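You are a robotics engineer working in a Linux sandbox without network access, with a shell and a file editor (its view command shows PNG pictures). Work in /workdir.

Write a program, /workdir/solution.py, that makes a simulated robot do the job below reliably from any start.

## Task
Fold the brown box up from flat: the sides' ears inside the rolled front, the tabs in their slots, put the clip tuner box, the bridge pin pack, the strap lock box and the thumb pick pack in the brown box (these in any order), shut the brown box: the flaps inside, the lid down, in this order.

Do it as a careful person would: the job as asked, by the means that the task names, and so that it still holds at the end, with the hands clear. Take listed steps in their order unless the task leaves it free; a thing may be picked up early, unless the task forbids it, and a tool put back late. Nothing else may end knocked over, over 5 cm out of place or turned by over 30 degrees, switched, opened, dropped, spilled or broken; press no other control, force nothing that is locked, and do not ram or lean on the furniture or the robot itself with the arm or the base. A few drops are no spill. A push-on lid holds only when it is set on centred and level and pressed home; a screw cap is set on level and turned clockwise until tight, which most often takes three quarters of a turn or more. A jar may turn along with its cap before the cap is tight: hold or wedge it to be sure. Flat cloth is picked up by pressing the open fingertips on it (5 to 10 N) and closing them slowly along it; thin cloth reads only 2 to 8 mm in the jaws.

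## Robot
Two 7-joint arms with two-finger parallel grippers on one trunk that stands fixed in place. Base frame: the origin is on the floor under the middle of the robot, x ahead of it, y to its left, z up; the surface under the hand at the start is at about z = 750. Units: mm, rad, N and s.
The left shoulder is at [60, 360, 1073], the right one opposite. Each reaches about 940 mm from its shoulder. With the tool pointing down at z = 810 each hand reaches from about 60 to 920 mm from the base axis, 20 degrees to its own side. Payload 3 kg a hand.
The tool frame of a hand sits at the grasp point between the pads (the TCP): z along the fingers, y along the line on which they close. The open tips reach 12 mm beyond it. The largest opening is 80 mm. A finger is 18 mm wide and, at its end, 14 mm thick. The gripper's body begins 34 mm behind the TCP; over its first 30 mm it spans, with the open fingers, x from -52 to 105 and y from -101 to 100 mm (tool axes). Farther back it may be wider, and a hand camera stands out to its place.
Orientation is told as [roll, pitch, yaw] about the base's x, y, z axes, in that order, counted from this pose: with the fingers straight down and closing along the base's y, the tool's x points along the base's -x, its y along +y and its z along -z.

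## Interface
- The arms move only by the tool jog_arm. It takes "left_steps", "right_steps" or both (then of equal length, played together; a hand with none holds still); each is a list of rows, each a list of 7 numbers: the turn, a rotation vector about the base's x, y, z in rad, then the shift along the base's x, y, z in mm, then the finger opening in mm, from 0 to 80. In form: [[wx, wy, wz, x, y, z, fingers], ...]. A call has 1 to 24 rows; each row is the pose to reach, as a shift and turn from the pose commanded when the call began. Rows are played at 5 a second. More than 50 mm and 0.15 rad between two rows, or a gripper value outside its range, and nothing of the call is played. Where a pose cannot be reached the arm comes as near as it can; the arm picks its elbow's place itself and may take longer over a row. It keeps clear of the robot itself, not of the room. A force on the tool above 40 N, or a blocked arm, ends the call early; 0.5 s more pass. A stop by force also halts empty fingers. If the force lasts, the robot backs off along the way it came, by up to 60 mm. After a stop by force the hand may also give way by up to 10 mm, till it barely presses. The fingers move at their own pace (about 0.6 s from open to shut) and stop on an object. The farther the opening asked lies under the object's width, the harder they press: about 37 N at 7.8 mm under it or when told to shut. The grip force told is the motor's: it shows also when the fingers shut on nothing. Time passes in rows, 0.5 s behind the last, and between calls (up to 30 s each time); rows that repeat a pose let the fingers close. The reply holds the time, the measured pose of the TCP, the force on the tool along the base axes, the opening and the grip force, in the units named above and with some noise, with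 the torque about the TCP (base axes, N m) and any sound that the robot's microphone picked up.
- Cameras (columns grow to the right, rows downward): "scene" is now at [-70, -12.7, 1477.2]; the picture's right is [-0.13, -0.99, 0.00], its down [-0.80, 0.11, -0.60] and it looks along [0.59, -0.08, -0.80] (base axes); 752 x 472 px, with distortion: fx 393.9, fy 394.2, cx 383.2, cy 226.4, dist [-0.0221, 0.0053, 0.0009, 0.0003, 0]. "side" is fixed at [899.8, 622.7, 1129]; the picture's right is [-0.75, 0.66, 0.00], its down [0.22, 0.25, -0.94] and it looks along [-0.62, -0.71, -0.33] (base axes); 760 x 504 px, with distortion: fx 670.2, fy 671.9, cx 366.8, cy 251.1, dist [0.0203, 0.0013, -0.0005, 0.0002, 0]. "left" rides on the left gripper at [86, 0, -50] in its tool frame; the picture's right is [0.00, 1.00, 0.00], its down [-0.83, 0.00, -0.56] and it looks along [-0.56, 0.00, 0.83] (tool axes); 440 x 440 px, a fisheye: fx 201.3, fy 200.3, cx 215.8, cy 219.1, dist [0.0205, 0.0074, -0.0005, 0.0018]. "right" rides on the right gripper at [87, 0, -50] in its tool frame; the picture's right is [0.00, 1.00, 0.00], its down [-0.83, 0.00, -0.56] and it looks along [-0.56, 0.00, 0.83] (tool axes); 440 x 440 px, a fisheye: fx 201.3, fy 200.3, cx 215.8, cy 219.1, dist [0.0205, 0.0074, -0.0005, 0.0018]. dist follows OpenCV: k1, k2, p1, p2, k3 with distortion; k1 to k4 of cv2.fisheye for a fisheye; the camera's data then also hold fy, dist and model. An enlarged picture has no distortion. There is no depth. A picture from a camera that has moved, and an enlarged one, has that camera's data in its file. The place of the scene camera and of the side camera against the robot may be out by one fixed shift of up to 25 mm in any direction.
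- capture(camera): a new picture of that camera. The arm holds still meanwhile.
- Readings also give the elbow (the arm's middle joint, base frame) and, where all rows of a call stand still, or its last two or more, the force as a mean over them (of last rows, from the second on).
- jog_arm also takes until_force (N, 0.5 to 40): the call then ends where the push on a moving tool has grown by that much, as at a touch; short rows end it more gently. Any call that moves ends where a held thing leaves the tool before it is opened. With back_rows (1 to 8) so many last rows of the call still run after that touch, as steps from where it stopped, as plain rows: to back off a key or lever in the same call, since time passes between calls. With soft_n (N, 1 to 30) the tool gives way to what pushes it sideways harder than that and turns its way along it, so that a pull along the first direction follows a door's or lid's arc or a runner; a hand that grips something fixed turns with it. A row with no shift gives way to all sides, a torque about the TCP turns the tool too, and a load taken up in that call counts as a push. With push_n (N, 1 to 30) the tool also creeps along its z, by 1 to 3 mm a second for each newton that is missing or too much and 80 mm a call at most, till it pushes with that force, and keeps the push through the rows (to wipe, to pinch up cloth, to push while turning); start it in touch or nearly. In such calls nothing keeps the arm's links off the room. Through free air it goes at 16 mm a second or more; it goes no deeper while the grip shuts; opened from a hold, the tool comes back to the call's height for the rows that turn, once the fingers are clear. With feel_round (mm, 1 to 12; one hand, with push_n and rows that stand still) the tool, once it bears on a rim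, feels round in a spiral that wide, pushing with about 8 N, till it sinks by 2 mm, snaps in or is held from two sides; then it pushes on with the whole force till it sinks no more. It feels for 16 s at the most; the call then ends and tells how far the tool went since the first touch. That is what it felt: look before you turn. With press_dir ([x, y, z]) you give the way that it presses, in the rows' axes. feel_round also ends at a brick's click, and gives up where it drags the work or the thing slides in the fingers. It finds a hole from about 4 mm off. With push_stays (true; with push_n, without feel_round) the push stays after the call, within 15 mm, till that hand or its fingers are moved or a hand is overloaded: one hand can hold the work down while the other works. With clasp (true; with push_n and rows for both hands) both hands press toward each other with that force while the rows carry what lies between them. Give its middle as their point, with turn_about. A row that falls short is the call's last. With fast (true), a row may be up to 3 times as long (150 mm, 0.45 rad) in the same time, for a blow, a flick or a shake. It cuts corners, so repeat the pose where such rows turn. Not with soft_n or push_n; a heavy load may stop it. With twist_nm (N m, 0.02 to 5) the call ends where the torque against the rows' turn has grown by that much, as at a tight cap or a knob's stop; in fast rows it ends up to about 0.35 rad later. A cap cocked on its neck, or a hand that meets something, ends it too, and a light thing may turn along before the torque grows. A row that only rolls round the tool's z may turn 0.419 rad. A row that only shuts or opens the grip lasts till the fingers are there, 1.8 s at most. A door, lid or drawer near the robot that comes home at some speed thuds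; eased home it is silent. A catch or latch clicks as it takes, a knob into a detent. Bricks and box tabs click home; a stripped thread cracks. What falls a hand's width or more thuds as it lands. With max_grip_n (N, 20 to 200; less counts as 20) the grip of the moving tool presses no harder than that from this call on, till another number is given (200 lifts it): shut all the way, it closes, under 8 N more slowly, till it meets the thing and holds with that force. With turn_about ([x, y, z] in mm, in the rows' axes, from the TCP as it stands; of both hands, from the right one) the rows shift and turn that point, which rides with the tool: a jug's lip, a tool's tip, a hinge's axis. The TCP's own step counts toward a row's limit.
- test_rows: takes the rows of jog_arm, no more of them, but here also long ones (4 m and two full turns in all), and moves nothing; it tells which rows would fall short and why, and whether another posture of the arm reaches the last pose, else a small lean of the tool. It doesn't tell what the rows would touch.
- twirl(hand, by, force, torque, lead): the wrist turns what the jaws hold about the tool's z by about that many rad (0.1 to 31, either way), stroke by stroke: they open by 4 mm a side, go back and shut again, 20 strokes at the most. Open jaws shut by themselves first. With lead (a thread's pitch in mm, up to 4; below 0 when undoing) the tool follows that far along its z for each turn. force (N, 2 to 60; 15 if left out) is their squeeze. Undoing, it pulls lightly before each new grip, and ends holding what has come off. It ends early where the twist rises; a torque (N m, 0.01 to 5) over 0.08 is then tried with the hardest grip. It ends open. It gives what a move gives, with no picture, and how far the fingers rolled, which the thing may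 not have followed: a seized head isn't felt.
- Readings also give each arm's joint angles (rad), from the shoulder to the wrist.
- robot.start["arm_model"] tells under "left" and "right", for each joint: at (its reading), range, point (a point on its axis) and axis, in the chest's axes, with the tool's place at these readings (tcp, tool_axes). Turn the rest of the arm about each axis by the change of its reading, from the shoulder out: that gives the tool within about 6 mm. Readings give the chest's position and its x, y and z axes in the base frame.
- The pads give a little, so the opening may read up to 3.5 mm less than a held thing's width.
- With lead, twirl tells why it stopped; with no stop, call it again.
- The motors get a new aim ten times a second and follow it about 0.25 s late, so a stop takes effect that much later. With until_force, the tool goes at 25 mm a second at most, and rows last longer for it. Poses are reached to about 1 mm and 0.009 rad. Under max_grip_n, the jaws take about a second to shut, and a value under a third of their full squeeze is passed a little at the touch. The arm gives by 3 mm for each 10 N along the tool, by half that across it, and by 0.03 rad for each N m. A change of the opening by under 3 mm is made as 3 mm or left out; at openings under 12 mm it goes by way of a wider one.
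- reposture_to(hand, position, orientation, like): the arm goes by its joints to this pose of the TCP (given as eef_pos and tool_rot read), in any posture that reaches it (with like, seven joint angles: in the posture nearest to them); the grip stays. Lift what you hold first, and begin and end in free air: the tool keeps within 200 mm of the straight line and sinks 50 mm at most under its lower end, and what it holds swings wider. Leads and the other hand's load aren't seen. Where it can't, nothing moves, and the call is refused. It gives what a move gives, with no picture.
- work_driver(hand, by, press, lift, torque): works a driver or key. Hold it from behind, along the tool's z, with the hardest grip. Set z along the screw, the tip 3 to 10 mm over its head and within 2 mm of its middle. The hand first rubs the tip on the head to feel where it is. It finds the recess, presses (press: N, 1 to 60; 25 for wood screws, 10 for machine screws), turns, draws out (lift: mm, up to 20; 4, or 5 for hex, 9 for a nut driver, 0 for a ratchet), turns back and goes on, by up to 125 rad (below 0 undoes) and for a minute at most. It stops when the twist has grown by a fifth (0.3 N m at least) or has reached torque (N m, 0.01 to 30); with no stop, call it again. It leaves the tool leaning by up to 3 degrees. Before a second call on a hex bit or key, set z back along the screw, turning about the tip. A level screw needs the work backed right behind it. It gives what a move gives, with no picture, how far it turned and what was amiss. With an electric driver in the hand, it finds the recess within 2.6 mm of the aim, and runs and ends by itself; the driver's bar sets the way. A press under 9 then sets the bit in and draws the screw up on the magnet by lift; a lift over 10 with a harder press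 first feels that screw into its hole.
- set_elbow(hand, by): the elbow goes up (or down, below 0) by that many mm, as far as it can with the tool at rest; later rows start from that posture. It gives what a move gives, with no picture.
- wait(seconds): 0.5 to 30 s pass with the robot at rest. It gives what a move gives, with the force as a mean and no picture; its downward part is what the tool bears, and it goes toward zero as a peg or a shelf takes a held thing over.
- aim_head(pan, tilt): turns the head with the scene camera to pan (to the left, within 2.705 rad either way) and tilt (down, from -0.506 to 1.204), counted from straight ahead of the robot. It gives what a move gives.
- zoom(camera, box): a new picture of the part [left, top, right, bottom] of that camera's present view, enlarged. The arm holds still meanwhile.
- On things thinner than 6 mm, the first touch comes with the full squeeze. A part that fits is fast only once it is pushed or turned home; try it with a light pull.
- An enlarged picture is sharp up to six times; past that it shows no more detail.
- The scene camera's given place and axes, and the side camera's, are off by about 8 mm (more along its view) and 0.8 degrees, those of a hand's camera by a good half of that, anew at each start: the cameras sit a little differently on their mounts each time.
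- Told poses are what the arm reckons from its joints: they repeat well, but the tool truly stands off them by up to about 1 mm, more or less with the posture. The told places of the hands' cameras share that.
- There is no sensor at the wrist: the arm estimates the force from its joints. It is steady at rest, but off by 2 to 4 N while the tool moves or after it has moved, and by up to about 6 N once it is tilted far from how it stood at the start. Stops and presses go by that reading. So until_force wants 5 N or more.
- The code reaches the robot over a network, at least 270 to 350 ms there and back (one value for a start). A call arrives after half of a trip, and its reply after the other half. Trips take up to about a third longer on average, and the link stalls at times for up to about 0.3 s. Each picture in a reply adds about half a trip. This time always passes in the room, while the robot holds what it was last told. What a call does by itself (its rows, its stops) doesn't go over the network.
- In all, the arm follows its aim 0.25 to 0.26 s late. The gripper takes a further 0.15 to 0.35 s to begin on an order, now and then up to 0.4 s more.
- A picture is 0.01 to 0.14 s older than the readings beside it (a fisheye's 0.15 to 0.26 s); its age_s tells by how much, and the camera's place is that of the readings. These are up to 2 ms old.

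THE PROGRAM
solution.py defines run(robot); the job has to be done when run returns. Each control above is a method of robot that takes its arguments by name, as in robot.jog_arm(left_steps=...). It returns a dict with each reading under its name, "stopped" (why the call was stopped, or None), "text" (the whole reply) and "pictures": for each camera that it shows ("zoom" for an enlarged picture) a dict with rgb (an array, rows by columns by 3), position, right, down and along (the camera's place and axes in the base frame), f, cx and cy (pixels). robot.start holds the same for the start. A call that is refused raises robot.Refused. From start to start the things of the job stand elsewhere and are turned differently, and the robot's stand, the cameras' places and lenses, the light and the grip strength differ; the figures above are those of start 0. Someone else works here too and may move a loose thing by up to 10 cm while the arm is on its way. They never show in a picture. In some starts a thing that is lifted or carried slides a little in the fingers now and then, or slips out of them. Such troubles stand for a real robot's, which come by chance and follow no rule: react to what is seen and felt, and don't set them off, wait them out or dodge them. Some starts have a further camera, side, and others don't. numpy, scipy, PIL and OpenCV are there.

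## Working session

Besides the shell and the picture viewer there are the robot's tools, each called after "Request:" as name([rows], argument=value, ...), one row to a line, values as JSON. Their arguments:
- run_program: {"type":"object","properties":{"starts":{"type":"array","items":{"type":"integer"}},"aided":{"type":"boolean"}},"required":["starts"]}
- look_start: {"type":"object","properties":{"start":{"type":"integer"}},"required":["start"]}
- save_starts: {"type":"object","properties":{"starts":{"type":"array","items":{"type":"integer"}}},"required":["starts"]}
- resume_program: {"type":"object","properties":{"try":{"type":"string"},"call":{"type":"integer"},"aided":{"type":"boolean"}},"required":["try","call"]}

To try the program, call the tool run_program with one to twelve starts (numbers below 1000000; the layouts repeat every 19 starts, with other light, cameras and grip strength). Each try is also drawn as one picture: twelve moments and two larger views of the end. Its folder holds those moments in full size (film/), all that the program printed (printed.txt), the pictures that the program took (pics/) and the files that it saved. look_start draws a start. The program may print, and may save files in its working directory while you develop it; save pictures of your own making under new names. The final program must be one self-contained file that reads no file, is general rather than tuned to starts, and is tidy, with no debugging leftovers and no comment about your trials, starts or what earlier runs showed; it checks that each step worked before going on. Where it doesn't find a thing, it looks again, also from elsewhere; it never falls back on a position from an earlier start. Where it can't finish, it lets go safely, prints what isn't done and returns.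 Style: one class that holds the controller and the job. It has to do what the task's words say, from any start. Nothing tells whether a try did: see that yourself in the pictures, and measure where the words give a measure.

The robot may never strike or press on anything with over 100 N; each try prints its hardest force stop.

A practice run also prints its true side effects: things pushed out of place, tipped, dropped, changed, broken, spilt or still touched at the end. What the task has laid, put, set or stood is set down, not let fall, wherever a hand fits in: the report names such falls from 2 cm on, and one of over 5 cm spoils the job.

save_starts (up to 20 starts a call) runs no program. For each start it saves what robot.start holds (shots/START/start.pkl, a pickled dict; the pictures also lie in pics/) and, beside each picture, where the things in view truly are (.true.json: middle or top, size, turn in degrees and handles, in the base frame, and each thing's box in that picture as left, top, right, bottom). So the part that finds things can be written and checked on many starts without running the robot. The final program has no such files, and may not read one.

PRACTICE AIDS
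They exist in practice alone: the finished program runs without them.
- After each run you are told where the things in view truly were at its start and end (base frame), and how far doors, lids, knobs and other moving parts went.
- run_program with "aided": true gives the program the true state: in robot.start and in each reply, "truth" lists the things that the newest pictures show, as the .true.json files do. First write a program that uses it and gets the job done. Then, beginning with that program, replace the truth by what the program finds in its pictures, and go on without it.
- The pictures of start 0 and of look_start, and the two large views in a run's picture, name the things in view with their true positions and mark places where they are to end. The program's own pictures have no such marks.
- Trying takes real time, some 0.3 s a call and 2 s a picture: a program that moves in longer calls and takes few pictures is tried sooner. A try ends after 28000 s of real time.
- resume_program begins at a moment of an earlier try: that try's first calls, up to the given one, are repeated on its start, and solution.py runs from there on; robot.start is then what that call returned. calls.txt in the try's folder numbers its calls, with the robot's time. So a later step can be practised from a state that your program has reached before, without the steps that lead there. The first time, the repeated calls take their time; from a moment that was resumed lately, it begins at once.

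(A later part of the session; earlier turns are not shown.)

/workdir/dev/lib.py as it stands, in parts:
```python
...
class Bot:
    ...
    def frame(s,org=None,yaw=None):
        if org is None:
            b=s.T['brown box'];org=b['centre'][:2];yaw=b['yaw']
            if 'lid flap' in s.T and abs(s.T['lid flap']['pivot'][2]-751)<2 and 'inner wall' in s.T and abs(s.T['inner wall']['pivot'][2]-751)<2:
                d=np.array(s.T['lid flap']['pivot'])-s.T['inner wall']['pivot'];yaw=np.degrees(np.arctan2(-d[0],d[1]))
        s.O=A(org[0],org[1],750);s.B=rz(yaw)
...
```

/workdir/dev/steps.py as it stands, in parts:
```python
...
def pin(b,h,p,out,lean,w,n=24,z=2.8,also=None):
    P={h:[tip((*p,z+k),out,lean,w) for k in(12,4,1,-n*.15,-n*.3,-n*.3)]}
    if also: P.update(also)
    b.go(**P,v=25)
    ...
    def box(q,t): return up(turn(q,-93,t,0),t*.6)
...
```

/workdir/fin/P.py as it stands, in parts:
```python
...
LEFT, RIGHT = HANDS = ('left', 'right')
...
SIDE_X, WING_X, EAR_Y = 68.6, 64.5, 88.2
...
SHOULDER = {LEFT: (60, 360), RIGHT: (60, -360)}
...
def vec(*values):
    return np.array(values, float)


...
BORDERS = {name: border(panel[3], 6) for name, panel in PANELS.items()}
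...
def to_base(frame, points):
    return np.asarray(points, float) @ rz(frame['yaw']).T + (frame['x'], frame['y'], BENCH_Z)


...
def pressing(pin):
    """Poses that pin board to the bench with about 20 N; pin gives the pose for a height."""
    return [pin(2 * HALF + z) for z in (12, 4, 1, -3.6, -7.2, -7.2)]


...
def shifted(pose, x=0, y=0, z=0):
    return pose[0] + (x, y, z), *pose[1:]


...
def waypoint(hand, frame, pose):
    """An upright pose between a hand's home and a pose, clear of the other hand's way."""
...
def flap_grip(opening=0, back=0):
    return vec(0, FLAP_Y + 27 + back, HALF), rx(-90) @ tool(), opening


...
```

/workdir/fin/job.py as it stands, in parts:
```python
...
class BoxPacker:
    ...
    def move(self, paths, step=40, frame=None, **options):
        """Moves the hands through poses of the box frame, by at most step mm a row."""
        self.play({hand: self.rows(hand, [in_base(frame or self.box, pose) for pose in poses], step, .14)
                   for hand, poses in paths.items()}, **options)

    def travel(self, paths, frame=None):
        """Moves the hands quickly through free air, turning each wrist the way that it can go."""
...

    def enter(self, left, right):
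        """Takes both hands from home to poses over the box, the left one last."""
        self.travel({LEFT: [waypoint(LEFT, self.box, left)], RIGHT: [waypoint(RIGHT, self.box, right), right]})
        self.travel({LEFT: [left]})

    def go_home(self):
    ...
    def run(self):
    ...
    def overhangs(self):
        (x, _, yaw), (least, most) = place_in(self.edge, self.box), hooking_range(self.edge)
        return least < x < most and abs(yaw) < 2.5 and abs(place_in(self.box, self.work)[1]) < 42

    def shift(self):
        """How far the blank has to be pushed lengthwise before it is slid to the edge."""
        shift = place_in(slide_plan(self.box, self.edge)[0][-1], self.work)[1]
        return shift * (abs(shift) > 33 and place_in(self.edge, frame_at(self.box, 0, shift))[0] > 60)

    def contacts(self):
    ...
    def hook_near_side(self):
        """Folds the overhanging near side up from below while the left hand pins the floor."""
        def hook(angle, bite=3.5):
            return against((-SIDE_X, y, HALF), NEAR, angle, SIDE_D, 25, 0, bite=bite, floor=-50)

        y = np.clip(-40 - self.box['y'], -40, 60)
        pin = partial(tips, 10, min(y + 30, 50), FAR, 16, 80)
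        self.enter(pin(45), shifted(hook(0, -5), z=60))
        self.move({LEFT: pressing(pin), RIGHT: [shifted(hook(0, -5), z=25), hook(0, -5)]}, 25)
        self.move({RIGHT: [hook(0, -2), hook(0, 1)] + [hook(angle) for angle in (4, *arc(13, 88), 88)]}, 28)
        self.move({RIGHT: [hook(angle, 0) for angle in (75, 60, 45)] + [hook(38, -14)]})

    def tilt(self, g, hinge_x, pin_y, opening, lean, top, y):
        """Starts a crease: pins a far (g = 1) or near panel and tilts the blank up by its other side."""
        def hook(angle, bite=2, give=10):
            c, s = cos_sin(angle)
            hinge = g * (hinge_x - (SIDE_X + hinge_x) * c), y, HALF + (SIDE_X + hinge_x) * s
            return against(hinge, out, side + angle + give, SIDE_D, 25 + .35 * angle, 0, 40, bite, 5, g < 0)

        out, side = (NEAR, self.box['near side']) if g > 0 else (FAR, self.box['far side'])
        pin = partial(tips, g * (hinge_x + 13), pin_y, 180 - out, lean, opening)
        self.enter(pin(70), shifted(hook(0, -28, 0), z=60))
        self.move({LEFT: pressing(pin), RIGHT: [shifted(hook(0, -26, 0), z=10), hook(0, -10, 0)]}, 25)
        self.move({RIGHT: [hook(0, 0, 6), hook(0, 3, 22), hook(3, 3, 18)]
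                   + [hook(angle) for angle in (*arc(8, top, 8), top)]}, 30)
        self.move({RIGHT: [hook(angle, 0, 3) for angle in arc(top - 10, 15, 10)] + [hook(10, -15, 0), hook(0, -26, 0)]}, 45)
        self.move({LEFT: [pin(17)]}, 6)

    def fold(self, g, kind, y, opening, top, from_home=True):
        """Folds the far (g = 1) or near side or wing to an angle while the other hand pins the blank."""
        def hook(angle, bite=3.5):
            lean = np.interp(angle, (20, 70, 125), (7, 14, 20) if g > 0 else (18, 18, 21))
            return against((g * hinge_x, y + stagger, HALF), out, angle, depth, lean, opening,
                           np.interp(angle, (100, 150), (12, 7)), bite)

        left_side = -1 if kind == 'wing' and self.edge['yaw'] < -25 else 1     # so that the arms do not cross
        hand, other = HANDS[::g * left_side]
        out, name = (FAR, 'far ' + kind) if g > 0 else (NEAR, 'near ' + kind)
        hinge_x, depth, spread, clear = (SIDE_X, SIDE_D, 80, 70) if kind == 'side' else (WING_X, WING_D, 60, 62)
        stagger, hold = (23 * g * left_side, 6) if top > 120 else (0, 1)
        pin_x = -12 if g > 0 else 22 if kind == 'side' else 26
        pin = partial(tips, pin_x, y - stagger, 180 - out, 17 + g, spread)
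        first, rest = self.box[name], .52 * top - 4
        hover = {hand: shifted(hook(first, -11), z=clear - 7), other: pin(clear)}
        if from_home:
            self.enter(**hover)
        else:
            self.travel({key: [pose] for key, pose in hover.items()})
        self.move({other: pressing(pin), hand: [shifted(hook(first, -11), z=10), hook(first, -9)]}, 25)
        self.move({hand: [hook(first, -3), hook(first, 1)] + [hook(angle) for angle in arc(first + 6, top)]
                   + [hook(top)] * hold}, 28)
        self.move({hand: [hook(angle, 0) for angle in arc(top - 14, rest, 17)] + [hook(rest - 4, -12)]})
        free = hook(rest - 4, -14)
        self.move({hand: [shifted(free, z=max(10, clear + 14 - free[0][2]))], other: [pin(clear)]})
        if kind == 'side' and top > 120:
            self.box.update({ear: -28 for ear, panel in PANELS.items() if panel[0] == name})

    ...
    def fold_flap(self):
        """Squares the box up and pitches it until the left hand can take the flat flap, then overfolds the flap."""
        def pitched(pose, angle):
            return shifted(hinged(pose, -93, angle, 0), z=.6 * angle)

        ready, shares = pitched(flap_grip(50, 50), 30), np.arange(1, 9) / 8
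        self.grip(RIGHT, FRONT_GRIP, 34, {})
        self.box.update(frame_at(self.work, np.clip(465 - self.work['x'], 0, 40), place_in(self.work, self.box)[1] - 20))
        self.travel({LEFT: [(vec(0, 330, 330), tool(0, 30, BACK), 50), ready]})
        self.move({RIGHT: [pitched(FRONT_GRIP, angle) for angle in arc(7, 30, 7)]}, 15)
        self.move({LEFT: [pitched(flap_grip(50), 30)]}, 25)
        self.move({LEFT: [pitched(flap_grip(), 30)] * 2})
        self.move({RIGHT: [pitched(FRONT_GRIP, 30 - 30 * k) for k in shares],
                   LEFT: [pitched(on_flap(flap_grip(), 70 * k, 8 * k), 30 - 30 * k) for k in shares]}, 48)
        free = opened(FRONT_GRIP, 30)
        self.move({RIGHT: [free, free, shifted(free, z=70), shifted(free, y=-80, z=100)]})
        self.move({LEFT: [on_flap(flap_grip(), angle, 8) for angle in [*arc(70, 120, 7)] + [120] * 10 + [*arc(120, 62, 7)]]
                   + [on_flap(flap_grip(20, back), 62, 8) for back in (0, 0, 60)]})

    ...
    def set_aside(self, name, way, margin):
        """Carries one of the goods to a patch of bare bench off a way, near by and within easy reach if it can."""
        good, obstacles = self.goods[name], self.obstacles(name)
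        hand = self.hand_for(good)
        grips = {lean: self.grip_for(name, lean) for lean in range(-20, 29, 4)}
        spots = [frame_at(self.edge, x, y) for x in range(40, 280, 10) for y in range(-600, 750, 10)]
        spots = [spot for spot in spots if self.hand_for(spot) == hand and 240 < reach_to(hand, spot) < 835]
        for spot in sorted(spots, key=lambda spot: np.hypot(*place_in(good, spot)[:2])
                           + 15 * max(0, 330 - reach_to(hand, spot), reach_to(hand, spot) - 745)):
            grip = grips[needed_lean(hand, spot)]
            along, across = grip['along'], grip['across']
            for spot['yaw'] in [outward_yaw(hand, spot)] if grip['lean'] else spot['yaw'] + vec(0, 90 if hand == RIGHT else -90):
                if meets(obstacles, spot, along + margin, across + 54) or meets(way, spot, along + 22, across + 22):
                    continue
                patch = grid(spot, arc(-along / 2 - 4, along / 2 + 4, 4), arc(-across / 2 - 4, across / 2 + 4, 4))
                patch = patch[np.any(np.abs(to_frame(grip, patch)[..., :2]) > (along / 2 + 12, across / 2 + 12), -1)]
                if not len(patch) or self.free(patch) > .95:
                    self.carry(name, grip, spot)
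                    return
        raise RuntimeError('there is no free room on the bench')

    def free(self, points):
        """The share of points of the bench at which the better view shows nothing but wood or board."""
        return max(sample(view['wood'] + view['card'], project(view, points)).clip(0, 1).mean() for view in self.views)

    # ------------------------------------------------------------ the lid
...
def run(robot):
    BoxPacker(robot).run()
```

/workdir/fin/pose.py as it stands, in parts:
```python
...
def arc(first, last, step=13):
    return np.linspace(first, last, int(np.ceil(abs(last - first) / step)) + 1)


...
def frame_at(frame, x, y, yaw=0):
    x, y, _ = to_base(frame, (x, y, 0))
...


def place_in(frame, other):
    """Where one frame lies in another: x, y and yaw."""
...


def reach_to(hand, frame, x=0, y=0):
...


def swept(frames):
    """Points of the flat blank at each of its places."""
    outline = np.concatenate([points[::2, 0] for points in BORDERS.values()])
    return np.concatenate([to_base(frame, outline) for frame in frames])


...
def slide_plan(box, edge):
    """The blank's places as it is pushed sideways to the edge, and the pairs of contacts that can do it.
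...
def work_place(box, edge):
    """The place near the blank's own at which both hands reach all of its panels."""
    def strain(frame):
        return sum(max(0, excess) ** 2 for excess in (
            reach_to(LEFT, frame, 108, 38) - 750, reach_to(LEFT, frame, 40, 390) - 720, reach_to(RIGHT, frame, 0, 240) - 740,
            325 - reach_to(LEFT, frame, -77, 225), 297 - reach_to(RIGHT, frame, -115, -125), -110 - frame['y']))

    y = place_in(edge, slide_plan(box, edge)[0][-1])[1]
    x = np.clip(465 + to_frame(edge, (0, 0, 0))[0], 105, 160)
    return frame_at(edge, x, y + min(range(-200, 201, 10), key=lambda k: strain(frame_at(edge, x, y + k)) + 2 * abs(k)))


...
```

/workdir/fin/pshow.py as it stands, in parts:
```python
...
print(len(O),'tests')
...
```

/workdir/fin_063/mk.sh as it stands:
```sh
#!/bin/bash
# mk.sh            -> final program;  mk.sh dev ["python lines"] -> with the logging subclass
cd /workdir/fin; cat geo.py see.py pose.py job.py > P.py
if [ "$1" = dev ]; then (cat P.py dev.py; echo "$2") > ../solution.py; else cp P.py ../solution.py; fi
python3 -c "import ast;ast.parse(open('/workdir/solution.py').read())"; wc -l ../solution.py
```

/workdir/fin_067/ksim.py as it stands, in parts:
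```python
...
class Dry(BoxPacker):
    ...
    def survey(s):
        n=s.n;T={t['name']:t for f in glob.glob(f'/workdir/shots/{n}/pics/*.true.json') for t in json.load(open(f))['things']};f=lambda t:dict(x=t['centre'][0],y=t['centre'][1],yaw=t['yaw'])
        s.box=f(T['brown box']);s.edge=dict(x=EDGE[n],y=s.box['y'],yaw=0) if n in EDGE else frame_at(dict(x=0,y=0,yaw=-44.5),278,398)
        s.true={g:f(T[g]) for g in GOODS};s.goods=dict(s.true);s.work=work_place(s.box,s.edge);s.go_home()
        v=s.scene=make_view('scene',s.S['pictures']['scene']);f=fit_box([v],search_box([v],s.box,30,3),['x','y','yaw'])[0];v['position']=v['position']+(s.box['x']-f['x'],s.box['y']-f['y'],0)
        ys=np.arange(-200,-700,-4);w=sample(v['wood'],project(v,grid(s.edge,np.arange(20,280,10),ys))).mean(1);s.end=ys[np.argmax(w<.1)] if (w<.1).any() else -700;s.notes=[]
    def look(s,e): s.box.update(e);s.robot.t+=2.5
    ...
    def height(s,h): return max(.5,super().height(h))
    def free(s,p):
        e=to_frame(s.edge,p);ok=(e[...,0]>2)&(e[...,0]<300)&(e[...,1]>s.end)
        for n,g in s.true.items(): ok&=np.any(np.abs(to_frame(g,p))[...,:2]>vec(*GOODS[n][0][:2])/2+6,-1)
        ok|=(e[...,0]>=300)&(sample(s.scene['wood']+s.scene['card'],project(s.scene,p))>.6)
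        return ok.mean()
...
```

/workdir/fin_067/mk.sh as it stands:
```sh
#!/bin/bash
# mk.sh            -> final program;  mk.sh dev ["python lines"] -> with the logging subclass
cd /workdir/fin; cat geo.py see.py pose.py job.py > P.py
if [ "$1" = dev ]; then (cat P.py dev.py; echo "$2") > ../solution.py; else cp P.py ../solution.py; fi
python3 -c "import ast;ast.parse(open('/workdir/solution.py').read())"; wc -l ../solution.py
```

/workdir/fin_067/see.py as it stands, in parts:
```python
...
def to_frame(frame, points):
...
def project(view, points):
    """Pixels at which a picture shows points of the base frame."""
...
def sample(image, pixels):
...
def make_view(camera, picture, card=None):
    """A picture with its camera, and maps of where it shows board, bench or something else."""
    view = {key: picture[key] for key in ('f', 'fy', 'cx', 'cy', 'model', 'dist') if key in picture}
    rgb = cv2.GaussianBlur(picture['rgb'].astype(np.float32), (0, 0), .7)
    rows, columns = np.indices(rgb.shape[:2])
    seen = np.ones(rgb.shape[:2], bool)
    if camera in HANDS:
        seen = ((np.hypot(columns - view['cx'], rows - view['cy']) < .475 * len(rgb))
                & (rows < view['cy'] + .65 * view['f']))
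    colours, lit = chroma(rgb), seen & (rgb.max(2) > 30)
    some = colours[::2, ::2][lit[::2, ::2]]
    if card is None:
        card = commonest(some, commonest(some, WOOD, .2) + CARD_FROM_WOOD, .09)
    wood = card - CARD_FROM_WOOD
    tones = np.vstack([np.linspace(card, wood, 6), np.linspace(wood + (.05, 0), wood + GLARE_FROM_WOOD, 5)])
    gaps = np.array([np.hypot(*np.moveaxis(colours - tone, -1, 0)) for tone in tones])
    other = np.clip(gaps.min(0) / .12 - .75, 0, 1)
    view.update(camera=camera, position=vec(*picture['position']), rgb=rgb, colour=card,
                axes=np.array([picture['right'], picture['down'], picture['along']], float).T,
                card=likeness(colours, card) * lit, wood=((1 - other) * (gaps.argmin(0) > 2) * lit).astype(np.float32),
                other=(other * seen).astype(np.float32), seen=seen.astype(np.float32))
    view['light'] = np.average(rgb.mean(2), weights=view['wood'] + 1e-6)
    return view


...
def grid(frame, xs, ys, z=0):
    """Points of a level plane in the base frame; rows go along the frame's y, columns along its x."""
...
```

```bash
cd /workdir/fin; python3 - <<'E'
def sub(f,a,b):
    s=open(f).read();assert s.count(a)==1,(f,a,s.count(a));open(f,'w').write(s.replace(a,b))
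sub('pose.py',"""            reach_to(LEFT, frame, 108, 38) - 750, reach_to(LEFT, frame, 40, 390) - 720, reach_to(RIGHT, frame, 0, 240) - 740,
            325 - reach_to(LEFT, frame, -77, 225), 297 - reach_to(RIGHT, frame, -115, -125), -110 - frame['y']))
""","""            reach_to(LEFT, frame, 40, 390) - 740, reach_to(RIGHT, frame, 0, 240) - 770, -110 - frame['y'],
            325 - reach_to(LEFT, frame, -77, 225), 297 - reach_to(RIGHT, frame, -115, -125),
            345 - reach_to(RIGHT, frame, 0, -195)))
""")
sub('pose.py',"""    x = np.clip(465 + to_frame(edge, (0, 0, 0))[0], 105, 160)
""","""    x = np.clip(405 + min(to_frame(edge, (*SHOULDER[hand], 0))[0] for hand in HANDS), 100, 160)
""")
sub('job.py',"""        return least < x < most and abs(yaw) < 2.5 and abs(place_in(self.box, self.work)[1]) < 42
""","""        return least < x < most and abs(yaw) < 2.5 and not self.shift(9)
""")
sub('job.py','''    def shift(self):
        """How far the blank has to be pushed lengthwise before it is slid to the edge."""
        shift = place_in(slide_plan(self.box, self.edge)[0][-1], self.work)[1]
        return shift * (abs(shift) > 33 and place_in(self.edge, frame_at(self.box, 0, shift))[0] > 60)
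''','''    def shift(self, slack=0):
        """How far the blank is to be pushed lengthwise now: not by a trifle, off the bench or deeper into it."""
        shift = place_in(slide_plan(self.box, self.edge)[0][-1], self.work)[1]
        before, after = (place_in(self.edge, frame_at(self.box, 0, y))[0] for y in (0, shift))
        trifle = -np.interp(self.work['x'], (380, 440), (12, 33)) - slack < shift < 33 + slack
        return shift * (not trifle and 60 < after < max(before, 105) + 8)
''')
sub('job.py',"np.clip(465 - self.work['x'], 0, 40), place_in(self.work, self.box)[1] - 20))","np.clip(440 - self.work['x'], 0, 40), place_in(self.work, self.box)[1] - 25))")
sub('job.py','''        """Carries one of the goods to a patch of bare bench off a way, near by and within easy reach if it can."""''','''        """Carries one of the goods to a bare patch off a way, near by and within easy reach if it can."""''')
sub('job.py',"for x in range(40, 280, 10) for y in range(-600, 750, 10)]","for x in range(40, 400, 10) for y in range(-600, 750, 10)]")
sub('job.py',"""        for spot in sorted(spots, key=lambda spot: np.hypot(*place_in(good, spot)[:2])
                           + 15 * max(0, 330 - reach_to(hand, spot), reach_to(hand, spot) - 745)):
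""","""        for spot in sorted(spots, key=lambda spot: np.hypot(*place_in(good, spot)[:2]) + 15 * max(
                0, 330 - reach_to(hand, spot), reach_to(hand, spot) - 745) + 200 * (place_in(self.edge, spot)[0] > 275)):
""")
sub('job.py',"""                patch = grid(spot, arc(-along / 2 - 4, along / 2 + 4, 4), arc(-across / 2 - 4, across / 2 + 4, 4))
                patch = patch[np.any(np.abs(to_frame(grip, patch)[..., :2]) > (along / 2 + 12, across / 2 + 12), -1)]
                if not len(patch) or self.free(patch) > .95:
""","""                patch = grid(spot, arc(-along / 2 - 4, along / 2 + 4, 4), arc(-across / 2 - 28, across / 2 + 28, 4))
                needed = (np.abs(to_frame(spot, patch)[..., 1]) < across / 2 + 5) | (to_frame(self.edge, patch)[..., 0] > 290)
                hidden = np.all(np.abs(to_frame(grip, patch)[..., :2]) < (along / 2 + 12, across / 2 + 12), -1)
                if np.all(hidden | ~needed) or self.free(patch[needed & ~hidden], 'cloth') > .96:
""")
sub('job.py','''    def free(self, points):
        """The share of points of the bench at which the better view shows nothing but wood or board."""
        return max(sample(view['wood'] + view['card'], project(view, points)).clip(0, 1).mean() for view in self.views)
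''','''    def free(self, points, *also):
        """The share of points of the bench at which the better view shows nothing but wood, board or the like."""
        return max(sum(sample(view[ground], project(view, points)) for ground in ('wood', 'card', *also)).clip(0, 1).mean()
                   for view in self.views)
''')
sub('see.py',"""                other=(other * seen).astype(np.float32), seen=seen.astype(np.float32))
    view['light'] = np.average(rgb.mean(2), weights=view['wood'] + 1e-6)
""","""                other=(other * seen).astype(np.float32), seen=seen.astype(np.float32))
    view['light'] = np.average(rgb.mean(2), weights=view['wood'] + 1e-6)
    view['cloth'] = ((colours[..., 1] > card[1] + .5) & lit).astype(np.float32)
""")
sub('ksim.py',"def free(s,p):","def free(s,p,*also):")
sub('ksim.py',"sample(s.scene['wood']+s.scene['card'],project(s.scene,p))>.6)","sample(s.scene['wood']+s.scene['card']+s.scene['cloth']*len(also),project(s.scene,p))>.6)")
sub('ksim.py',"(w<.1).any() else -700;","(w<.1).any() else -700;s.end=-350 if n==16 else s.end;")
E
./mk.sh dev; OMP_NUM_THREADS=1 timeout 560 python3 ksim.py
```

```text
1553 ../solution.py
0 work(465,-114) t=635 end=-376 bridg(66,398)>(70,470)L0 thumb(194,428)>(190,480)L0 C336,-162++
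     near back ear 85: arms=9,fold_ear1111
1 work(468,-79) t=556 end=-380 C336,-162++
     near back ear 85: arms=11,fold_ear1111
2 work(465,-62) t=619 end=-332 bridg(204,415)>(200,420)L0 thumb(60,341)>(80,420)L0 strap(266,-193)>(260,-240)L0 C336,-162++
3 work(465,-104) t=617 end=-356 clip (102,-237)>(100,-260)L0 C336,-162++ bridg(61,443)>(90,440)L4
     near back ear 85: arms=9,fold_ear1111
4 work(422,-68) t=646 end=-384 thumb(158,428)>(160,460)L0 bridg(52,409)>(130,540)L20 C336,-162++ clip (88,-269)>(130,-270)L8
5 work(377,-43) t=638 end=-360 strap(192,-277)>(190,-300)L0 clip (100,-301)>(260,-310)L20 C336,-115++ bridg(73,458)>(140,500)L24
     near wing18: l=0.01,4,tilt1054 sing=-0.22,l,tilt1054
6 work(465,-31) t=579 end=-384 clip (53,-244)>(70,-260)L0 C120,-162-+
7 work(414,-36) t=623 end=-368 thumb(248,340)>(270,380)L0 clip (75,-251)>(140,-270)L12 C280,-162++ bridg(77,420)>(140,420)L16
8 work(465,-107) t=576 end=-344 C336,-162++
     near back ear 85: arms=9,fold_ear1111
9 work(537,-46) t=538 end=-416 C336,-162++
10 work(384,-50) t=649 end=-340 thumb(196,366)>(200,400)L0 strap(188,-251)>(190,-260)L0 clip (46,-241)>(250,-280)L28 C280,-162++ bridg(146,468)>(170,470)L4
     far wing18: r=0.01,2,tilt1055
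     near wing18: arms=-28,tilt1055 l=0.0,3,tilt1054 sing=-0.0,l,tilt1054
     near front ear84: r=0.02,4,fold_ear1111
11 work(465,-114) t=607 end=-324 thumb(178,414)>(180,410)L0 strap(235,-219)>(230,-240)L0 C336,-162++
     near back ear 85: arms=8,fold_ear1111
12 work(396,-50) t=608 end=-344 strap(207,-266)>(210,-270)L0 clip (130,-267)>(140,-280)L4 C280,-115++
     near back ear 85: arms=12,fold_ear1111
13 work(447,12) t=604 end=-408 bridg(89,398)>(100,420)L0 thumb(92,246)>(180,420)L0 C192,-162++
14 work(423,-77) t=622 end=-348 bridg(145,401)>(140,480)L0 thumb(225,367)>(270,460)L0 C120,-162-+
     near back ear 85: arms=12,fold_ear1111
15 work(465,-56) t=580 end=-368 clip (78,-216)>(80,-260)L0 C336,-162++
16 work(490,-41) t=713 end=-350 bridg(122,398)>(40,420)L-8 thumb(223,330)>(110,420)L-16 C336,-162++ clip (57,-285)>(90,-50)L0 thumb(110,420)>(70,390)L-8
     far side16: arms=4,tilt1055
     far side50: arms=0,fold1085
     near front ear84: sing=0.02,r,fold_ear1111
17 work(372,-42) t=643 end=-368 strap(233,-312)>(230,-320)L0 clip (120,-269)>(160,-330)L8 C280,-115++ bridg(83,427)>(160,450)L24
     far side16: r=0.03,2,tilt1055
     near wing18: l=0.0,4,tilt1054 sing=-0.24,l,tilt1054
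18 work(391,-53) t=663 end=-332 C336,-162++ thumb(278,455)>(270,560)L0 clip (113,-257)>(130,-280)L4 bridg(124,480)>(160,590)L4
     bring blank to: r=0.0,4,go_home758
```

```bash
cd /workdir/fin; python3 - <<'E'
def sub(f,a,b):
    s=open(f).read();assert s.count(a)==1,(f,a,s.count(a));open(f,'w').write(s.replace(a,b))
sub('pose.py',"""    outline = np.concatenate([points[::2, 0] for points in BORDERS.values()])
    return np.concatenate([to_base(frame, outline) for frame in frames])""","""    points = np.vstack([*[points[::2, 0] for points in BORDERS.values()], np.linspace((0, -90, 0), (0, 310, 0), 12)])
    return np.concatenate([to_base(frame, points) for frame in frames])""")
E
./mk.sh dev; cat > kg.py <<'E'
import ksim
from ksim import *
for n in range(19):
    j=Dry(n);j.survey();e=slide_plan(j.box,j.edge)[0][-1];sh=place_in(e,j.work)[1]
    print(n,'X%.0f y%.0f yaw%.0f'%(place_in(j.edge,j.box)[0],j.box['y'],place_in(j.edge,j.box)[2]),'shift%.0f'%sh,'after%.0f'%place_in(j.edge,frame_at(j.box,0,sh))[0],round(j.shift()))
E
python3 kg.py
```

```text
1553 ../solution.py
0 X153 y-182 yaw3 shift70 after149 70
1 X111 y-80 yaw-3 shift0 after111 0
2 X172 y-74 yaw-16 shift0 after172 0
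3 X158 y-100 yaw7 shift0 after158 0
4 X143 y-122 yaw-8 shift50 after150 50
5 X113 y4 yaw-17 shift-50 after98 -50
6 X131 y-22 yaw26 shift0 after131 0
7 X126 y-32 yaw13 shift0 after126 0
8 X127 y-165 yaw6 shift60 after121 60
9 X165 y-53 yaw-11 shift0 after165 0
10 X147 y-71 yaw18 shift30 after138 0
11 X172 y-132 yaw-11 shift10 after174 0
12 X184 y-62 yaw22 shift30 after173 0
13 X197 y-3 yaw-16 shift0 after197 0
14 X144 y-157 yaw22 shift90 after110 90
15 X173 y-47 yaw13 shift0 after173 0
16 X131 y-3 yaw10 shift-80 after145 0
17 X133 y21 yaw-21 shift-70 after108 -70
18 X159 y-227 yaw-6 shift170 after177 0
```

```bash
cd /workdir/fin; python3 - <<'E'
def sub(f,a,b):
    s=open(f).read();assert s.count(a)==1,(f,a,s.count(a));open(f,'w').write(s.replace(a,b))
sub('job.py',"60 < after < max(before, 105) + 8)","60 < after < before + abs(shift) / 7)")
E
./mk.sh dev; OMP_NUM_THREADS=1 timeout 560 python3 ksim.py 4 16 18; OMP_NUM_THREADS=1 python3 krec.py 4 16 18;  ./mk.sh dev "$(cat probe.py)
VARIANTS = {'0': (0, 0, 0), '+': (0, 15, 3), '-': (0, -15, 3), 'x': (10, 0, 0)}"
```

```text
1553 ../solution.py
4 work(422,-68) t=646 end=-384 thumb(158,428)>(160,460)L0 bridg(52,409)>(130,540)L20 C336,-162++ clip (88,-269)>(130,-270)L8
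16 work(490,-41) t=756 end=-350 bridg(122,398)>(40,420)L-8 thumb(223,330)>(110,420)L-16 C336,-162++ clip (57,-285)>(280,-220)L0 thumb(110,420)>(70,390)L-8
     far side16: arms=4,tilt1055
     far side50: arms=0,fold1085
18 work(391,-53) t=652 end=-332 thumb(278,455)>(270,560)L0 clip (113,-257)>(130,-270)L4 bridg(124,480)>(160,590)L4 C235,-162++
     near wing18: l=0.02,3,tilt1054 sing=-0.18,l,tilt1054
{4: 25, 16: 26, 18: 25}
1577 ../solution.py
```

Request:
resume_program(try="067_start5", call=54)

```text
start 5: the program ran to its end; ended at 243 s after 227 calls; force stops 0; side effects: none; picture: runs/070_start5/film.png
truly, at the start (base frame, mm): brown box middle [330.0, 4.0, 751.0], turned -17.0 degrees; clip tuner box middle [317.0, -297.0, 759.0], turned -78.0 degrees; brown box inside top [330.0, 6.0, 753.0], turned -17.0 degrees; bridge pin pack middle [290.0, 462.0, 758.0], turned -162.0 degrees; strap lock box middle [409.0, -273.0, 759.0], turned -159.0 degrees; thumb pick pack middle [458.0, 434.0, 758.0], turned -90.0 degrees; microfibre cloth middle [637.0, -202.0, 753.0], its own corners [[502.0, -90.0, 753.0], [523.0, -328.0, 754.0], [764.0, -309.0, 753.0], [743.0, -71.0, 753.0]], 100% lying open; brown box lid flap middle [425.0, 325.0, 751.0], turned to 0.0 degrees (shut 90.0, open 0.0); marker pen middle [535.0, 40.0, 759.0], turned -99.0 degrees; cross screwdriver middle [545.0, 320.0, 765.0], turned -97.0 degrees; brown box lid middle [395.0, 223.0, 751.0], turned to 0.0 degrees (shut 90.0, open 0.0); brown box right lid wing middle [476.0, 202.0, 751.0], turned to 0.0 degrees (shut 90.0, open 0.0); felt oiling block middle [612.0, 80.0, 763.0], turned 18.0 degrees; brown box right side middle [420.0, -23.0, 751.0], turned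 to -0.0 degrees (shut 90.0, open 0.0); brown box left lid wing middle [315.0, 250.0, 751.0], turned to 0.0 degrees (shut 90.0, open 0.0); brown box right front ear middle [386.0, -135.0, 751.0], turned to -0.0 degrees (shut 90.0, open 0.0)
truly, at the end (base frame, mm): brown box middle [297.0, -41.0, 752.0], turned -3.0 degrees; clip tuner box middle [484.0, -296.0, 759.0], turned -81.0 degrees; brown box inside top [297.0, -40.0, 753.0], turned -3.0 degrees; bridge pin pack middle [290.0, 462.0, 758.0], turned -162.0 degrees; strap lock box middle [412.0, -296.0, 759.0], turned 180.0 degrees; thumb pick pack middle [458.0, 434.0, 758.0], turned -90.0 degrees; cross screwdriver middle [545.0, 320.0, 765.0], turned -97.0 degrees; brown box right front ear middle [386.0, -163.0, 752.0], turned to 0.0 degrees (shut 90.0, open 0.0); largest hex key middle [627.0, 330.0, 765.0], turned to -0.0 degrees (shut 0.0, open 180.0); second hex key middle [633.0, 336.0, 765.0], turned to -0.0 degrees (shut 0.0, open 180.0); third hex key middle [638.0, 342.0, 765.0], turned to -0.0 degrees (shut 0.0, open 180.0); smallest hex key middle [641.0, 347.0, 765.0], turned to -0.0 degrees (shut 0.0, open 180.0); folding hex key set middle [635.0, 330.0, 761.0], turned -78.0 degrees; rusty stripped screw middle [559.0, 469.0, 753.0], turned 39.0 degrees; microfibre cloth middle [637.0, -202.0, 753.0], its own corners [[502.0, -90.0, 753.0], [523.0, -328.0, 754.0], [764.0, -309.0, 753.0], [743.0, -71.0, 753.0]], 100% lying open; brown box right lid wing middle [392.0, 186.0, 752.0], turned to -0.0 degrees (shut 90.0, open 0.0)
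truly, parts that move: brown box lid flap turns from 90 (shut) to 0 (open) degrees: 0 at the start, 0 to 0 on the way, -0 at the end; brown box lid turns from 90 (shut) to 0 (open) degrees: 0 at the start, 0 to 0 on the way, -0 at the end; brown box right lid wing turns from 90 (shut) to 0 (open) degrees: 0 at the start, 0 to 0 on the way, -0 at the end; brown box right side turns from 90 (shut) to 0 (open) degrees: -0 at the start, -0 to -0 on the way, 0 at the end; brown box left lid wing turns from 90 (shut) to 0 (open) degrees: 0 at the start, 0 to 0 on the way, 0 at the end; brown box right front ear turns from 90 (shut) to 0 (open) degrees: -0 at the start, -0 to -0 on the way, 0 at the end; brown box inner wall turns from 90 (shut) to 0 (open) degrees: 0 at the start, 0 to 0 on the way, 0 at the end; brown box wall top turns from 90 (shut) to 0 (open) degrees: 0 at the start, 0 to 0 on the way, 0 at the end
```

```bash
cd /workdir/fin; python3 pshow.py
```

```text
220 tests
far side16 r uld meet the other arm | 16:58@(-31,60,118)x2 16+:51@(-31,60,118)x2 16-:37@(-31,60,118)x1 16x:9@(-74,60,67)x3 [4]
far side50 l uld meet the other arm | 16:103@(137,55,78)x2 16+:94@(137,55,78)x4 [2]
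far side50 r uld meet the other arm | 16:89@(-16,55,84)x4 16+:86@(-16,55,84)x4 16x:96@(-16,55,84)x3 [3]
far wing18 r uld meet the other arm | 16:6@(-12,72,127)x1 16+:6@(-12,72,127)x1 16x:6@(-12,72,127)x1 [3]
flap62 l the arm is stretched | 16:8@(-0,326,261)x2 16+:16@(-0,326,261)x2 16x:24@(-0,326,261)x2 [3]
near side and 82 l uld meet the other arm | 16x:145@(131,208,140)x1 [1]
near side and 82 r uld meet the other arm | 16x:6@(-16,-8,100)x1 [1]
```

```bash
cd /workdir/fin; python3 - <<'E'
def sub(f,a,b):
    s=open(f).read();assert s.count(a)==1,(f,a,s.count(a));open(f,'w').write(s.replace(a,b))
sub('job.py',"""        left_side = -1 if kind == 'wing' and self.edge['yaw'] < -25 else 1     # so that the arms do not cross
        hand, other = HANDS[::g * left_side]
""","""        hand, other = self.abreast()[::g]
""")
sub('job.py',"stagger, hold = (23 * g * left_side, 6) if top > 120 else (0, 1)","stagger, hold = (23 if hand == LEFT else -23, 6) if top > 120 else (0, 1)")
sub('job.py','''    def enter(self, left, right):
        """Takes both hands from home to poses over the box, the left one last."""
        self.travel({LEFT: [waypoint(LEFT, self.box, left)], RIGHT: [waypoint(RIGHT, self.box, right), right]})
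        self.travel({LEFT: [left]})
''','''    def abreast(self):
        """The far and the near hand when both work side by side, so that the arms do not cross."""
        return HANDS if self.edge['yaw'] > -25 else HANDS[::-1]

    def enter(self, poses):
        """Takes both hands from home to poses over the box, the left one last."""
        self.travel({hand: [waypoint(hand, self.box, poses[hand])] + [poses[hand]] * (hand == RIGHT) for hand in HANDS})
        self.travel({LEFT: [poses[LEFT]]})
''')
sub('job.py',"self.enter(**hover)","self.enter(hover)")
sub('job.py',"""        self.enter(pin(45), shifted(hook(0, -5), z=60))
""","""        self.enter({LEFT: pin(45), RIGHT: shifted(hook(0, -5), z=60)})
""")
sub('job.py',"""        self.enter(pin(70), shifted(hook(0, -28, 0), z=60))
        self.move({LEFT: pressing(pin), RIGHT: [shifted(hook(0, -26, 0), z=10), hook(0, -10, 0)]}, 25)
        self.move({RIGHT: [hook(0, 0, 6), hook(0, 3, 22), hook(3, 3, 18)]
                   + [hook(angle) for angle in (*arc(8, top, 8), top)]}, 30)
        self.move({RIGHT: [hook(angle, 0, 3) for angle in arc(top - 10, 15, 10)] + [hook(10, -15, 0), hook(0, -26, 0)]}, 45)
        self.move({LEFT: [pin(17)]}, 6)
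""","""        other, hand = self.abreast() if g > 0 else HANDS
        self.enter({other: pin(70), hand: shifted(hook(0, -28, 0), z=60)})
        self.move({other: pressing(pin), hand: [shifted(hook(0, -26, 0), z=10), hook(0, -10, 0)]}, 25)
        self.move({hand: [hook(0, 0, 6), hook(0, 3, 22), hook(3, 3, 18)]
                   + [hook(angle) for angle in (*arc(8, top, 8), top)]}, 30)
        self.move({hand: [hook(angle, 0, 3) for angle in arc(top - 10, 15, 10)] + [hook(10, -15, 0), hook(0, -26, 0)]}, 45)
        self.move({other: [pin(17)]}, 6)
""")
sub('job.py',"place_in(self.work, self.box)[1] - 25))","place_in(self.work, self.box)[1] - 35))")
sub('job.py',"pitched(flap_grip(50, 50), 30), np.arange","pitched(flap_grip(50, 42), 30), np.arange")
E
./mk.sh dev; cat > kg.py <<'E'
import ksim,P
from ksim import *
MIR=vec(-1,1,-1,1,-1,1,-1)
class D(Dry):
    def survey(s):
        super().survey();s.work=frame_at(s.edge,s.X,s.Y);s.box=frame_at(s.edge,92,s.Y)
    def clear_way(s): pass
    def pack(s): pass
    def tilt(s,g,hx,*a):
        if hx==WING_X and not s.sw: s.abreast=lambda:HANDS
        super().tilt(g,hx,*a);s.__dict__.pop('abreast',0)
def one(a):
    j=D(16);j.X,j.Y,j.sw=a;j.run();o=[]
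    for tag,d in j.robot.stat.items():
        bad={k:v for k,v in d.items() if {'arms':v[0]<22,'l':v[0]<.04,'r':v[0]<.04,'own':v[0]<25,'err':v[0]>2,'sing':v[0]<.05}[k]}
        if bad: o.append(tag+': '+' '.join(k+'='+','.join(map(str,v)) for k,v in bad.items()))
    return str(a)+''.join('\n     '+x for x in o)
if __name__=='__main__':
    import multiprocessing as mp
    with mp.Pool(2) as p:
        for r in p.imap(one,[(100,y,sw) for y in(-70,-85) for sw in (0,1)]): print(r)
E
OMP_NUM_THREADS=1 python3 kg.py
```

```text
1557 ../solution.py
(100, -70, 0)
     far side50: arms=8,fold1085
     far wing18: r=0.0,2,tilt1060
     near side and 82: arms=-3,fold1085
     roll front in90: arms=14,roll_fro1170 sing=-0.03,r,roll_fro1164
(100, -70, 1)
     far side50: arms=8,fold1085
     far wing18: arms=0,tilt1060 r=0.0,3,tilt1063 err=341,go_home763
     near side and 82: arms=-3,fold1085
     roll front in90: arms=14,roll_fro1170 sing=-0.03,r,roll_fro1164
(100, -85, 0)
     far side50: arms=8,fold1085
     far wing18: r=0.02,2,tilt1060
     near side and 82: arms=-3,fold1085
     roll front in90: arms=14,roll_fro1170 sing=-0.04,r,roll_fro1164
     swing lid over90: sing=-0.08,r,close_li1376
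(100, -85, 1)
     far side50: arms=8,fold1085
     far wing18: arms=-6,tilt1060
     near side and 82: arms=-3,fold1085
     roll front in90: arms=14,roll_fro1170 sing=-0.04,r,roll_fro1164
     swing lid over90: sing=-0.08,r,close_li1376
```

```bash
cd /workdir/fin && ls && wc -l geo.py see.py pose.py job.py && cat mk.sh && cat geo.py
```

```text
P.py
dev.py
geo.py
job.py
kb.py
kc.py
kd.py
ke.py
kf.py
kg.py
kmap.py
krec.py
ksim.py
mk.sh
old
pose.py
probe.py
pshow.py
see.py
show.py
t3.py
t5.py
t6.py
t7.py
x1.py
  103 geo.py
  311 see.py
  234 pose.py
  748 job.py
 1396 total
#!/bin/bash
# mk.sh            -> final program;  mk.sh dev ["python lines"] -> with the logging subclass
cd /workdir/fin; cat geo.py see.py pose.py job.py > P.py
if [ "$1" = dev ]; then (cat P.py dev.py; echo "$2") > ../solution.py; else cp P.py ../solution.py; fi
python3 -c "import ast;ast.parse(open('/workdir/solution.py').read())"; wc -l ../solution.py
"""Folds a mailer box up from flat, packs four small goods into it and shuts it.

Box frame: origin under the middle of the box's floor, +y toward the lid, +x away from
the robot ("far"), z up from the bench.  Lengths are in mm, angles in degrees.
A pose is (position of the TCP, tool axes, finger opening).
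"""
from contextlib import suppress
from functools import partial

import cv2
import numpy as np
from scipy.spatial.transform import Rotation

LEFT, RIGHT = HANDS = ('left', 'right')
FAR, BACK, NEAR, FRONT = 0, 90, 180, -90        # bearings in the box frame
DOWN = np.diag([-1., 1., -1.])                  # tool axes with the fingers straight down
UP = np.array([0., 0., 1.])

# The blank: hinge lines, panel depths and half the thickness of the board.
SIDE_X, WING_X, EAR_Y = 68.6, 64.5, 88.2
FRONT_Y, TOP_Y, INNER_Y, BACK_Y, LID_Y, FLAP_Y = -91.7, -141.6, -148.5, 91.7, 141.6, 314.5
SIDE_D, WING_D, HALF = 49.4, 40.5, 1.4

BENCH_Z = 750
SHOULDER = {LEFT: (60, 360), RIGHT: (60, -360)}
# Joint angles with both elbows swung to the left, so that the wrists can lean every way.
POSTURE = {LEFT: [-1.82, 1.05, 1.79, 2.63, -1.12, 1.22, -.77], RIGHT: [-1, -.8, 1.36, 2.58, .96, 1.04, -1.9]}
ELBOW_OUT = [1.9, -.9, -1.5, 2.45, -1, 1.07, -.6]  # the right arm, swung out of the lid's way

# Where a hand's shut fingertips can stand against the far outline of the flat blank.
CONTACTS = {LEFT: ((71.3, 336), (120.7, 280), (120.7, 235), (120.7, 192), (131.8, 120)),
            RIGHT: ((80.8, -162), (131.8, -115), (133.3, -70))}

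# name: (length, width, height), colour against white, size along y in the box, place in the box
GOODS = {
    'clip tuner box': ((62, 45, 18), (-.24, -.31), 45, (-22.5, -31.5)),
    'bridge pin pack': ((55, 36, 16), (0, .02), 55, (35.5, -26.5)),
    'thumb pick pack': ((50, 40, 17), (-.22, .12), 50, (-33, 36.5)),
    'strap lock box': ((56, 42, 18), (.48, .02), 42, (25, 42)),
}

# Colours as log ratios (red/green, green/blue), and how far each camera may sit off its told place.
WOOD, GLARE_FROM_WOOD, CARD_FROM_WOOD, WHITE_FROM_CARD = (.46, .31), (-.15, -.17), (-.28, -.02), (-.15, -.26)
CAMERA_ERROR = {'scene': np.array([16, 16, 18, .8, .8, .8]),
                LEFT: np.array([4, 4, 7, .5, .5, .5]), RIGHT: np.array([4, 4, 7, .5, .5, .5])}


def mirrored(half):
    return half + [(-x, y) for x, y in half[::-1]]


# name: (parent, point on the hinge, hinge axis, outline when flat)
PANELS = {
    'floor': (None, (0, 0), (1, 0), mirrored([(SIDE_X, FRONT_Y), (SIDE_X, BACK_Y)])),
    'front': ('floor', (0, FRONT_Y), (-1, 0), mirrored([(69, TOP_Y), (69, FRONT_Y)])),
    'top': ('front', (0, TOP_Y), (-1, 0), mirrored([(67, INNER_Y), (67, TOP_Y)])),
    'inner': ('top', (0, INNER_Y), (-1, 0), mirrored(
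        [(20, -197), (22, -200.5), (53, -200.5), (55, -197), (63, -197), (66, INNER_Y)])),
    'back': ('floor', (0, BACK_Y), (1, 0), mirrored([(68, BACK_Y), (68, LID_Y)])),
    'lid': ('back', (0, LID_Y), (1, 0), mirrored([(WING_X, LID_Y), (WING_X, FLAP_Y)])),
    'flap': ('lid', (0, FLAP_Y), (1, 0), mirrored([(59, FLAP_Y), (47.5, 356)])),
}
for name, g in (('far', 1), ('near', -1)):
    PANELS[name + ' side'] = ('floor', (g * SIDE_X, 0), (0, -g), [
        (g * x, y) for x, y in ((SIDE_X, -88), (118, -88), (118, 88), (SIDE_X, 88))])
    PANELS[name + ' wing'] = ('lid', (g * WING_X, 0), (0, -g), [
        (g * x, y) for x, y in ((WING_X, 147.6), (73, 149.6), (82, 155.6), (89.6, 164.2), (98, 178),
                                (105.4, 193.6), (105.4, 291.2), (WING_X, 307.8))])
    for end, f, tip in ((' front ear', -1, 149), (' back ear', 1, 145.5)):
        PANELS[name + end] = (name + ' side', (0, f * EAR_Y), (f, 0), [
            (g * x, f * y) for x, y in ((71.5, EAR_Y), (116.5, EAR_Y), (116.5, tip - 20),
                                        (106.5, tip), (71.5, tip))])

ROLLED = dict.fromkeys(('front', 'top', 'inner', 'near side', 'far side', 'near front ear', 'far front ear'), 90)
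SHUT = {'back': 90, 'lid': 91, 'flap': 89}


def vec(*values):
    return np.array(values, float)


def cos_sin(angle):
    return np.cos(np.radians(angle)), np.sin(np.radians(angle))


def rot(rotvec):
    return cv2.Rodrigues(np.asarray(rotvec, float))[0]


def rotvec(matrix):
    return Rotation.from_matrix(matrix).as_rotvec()


def rx(angle):
    return rot((np.radians(angle), 0, 0))


def ry(angle):
    return rot((0, np.radians(angle), 0))


def rz(angle):
    return rot((0, 0, np.radians(angle)))
```

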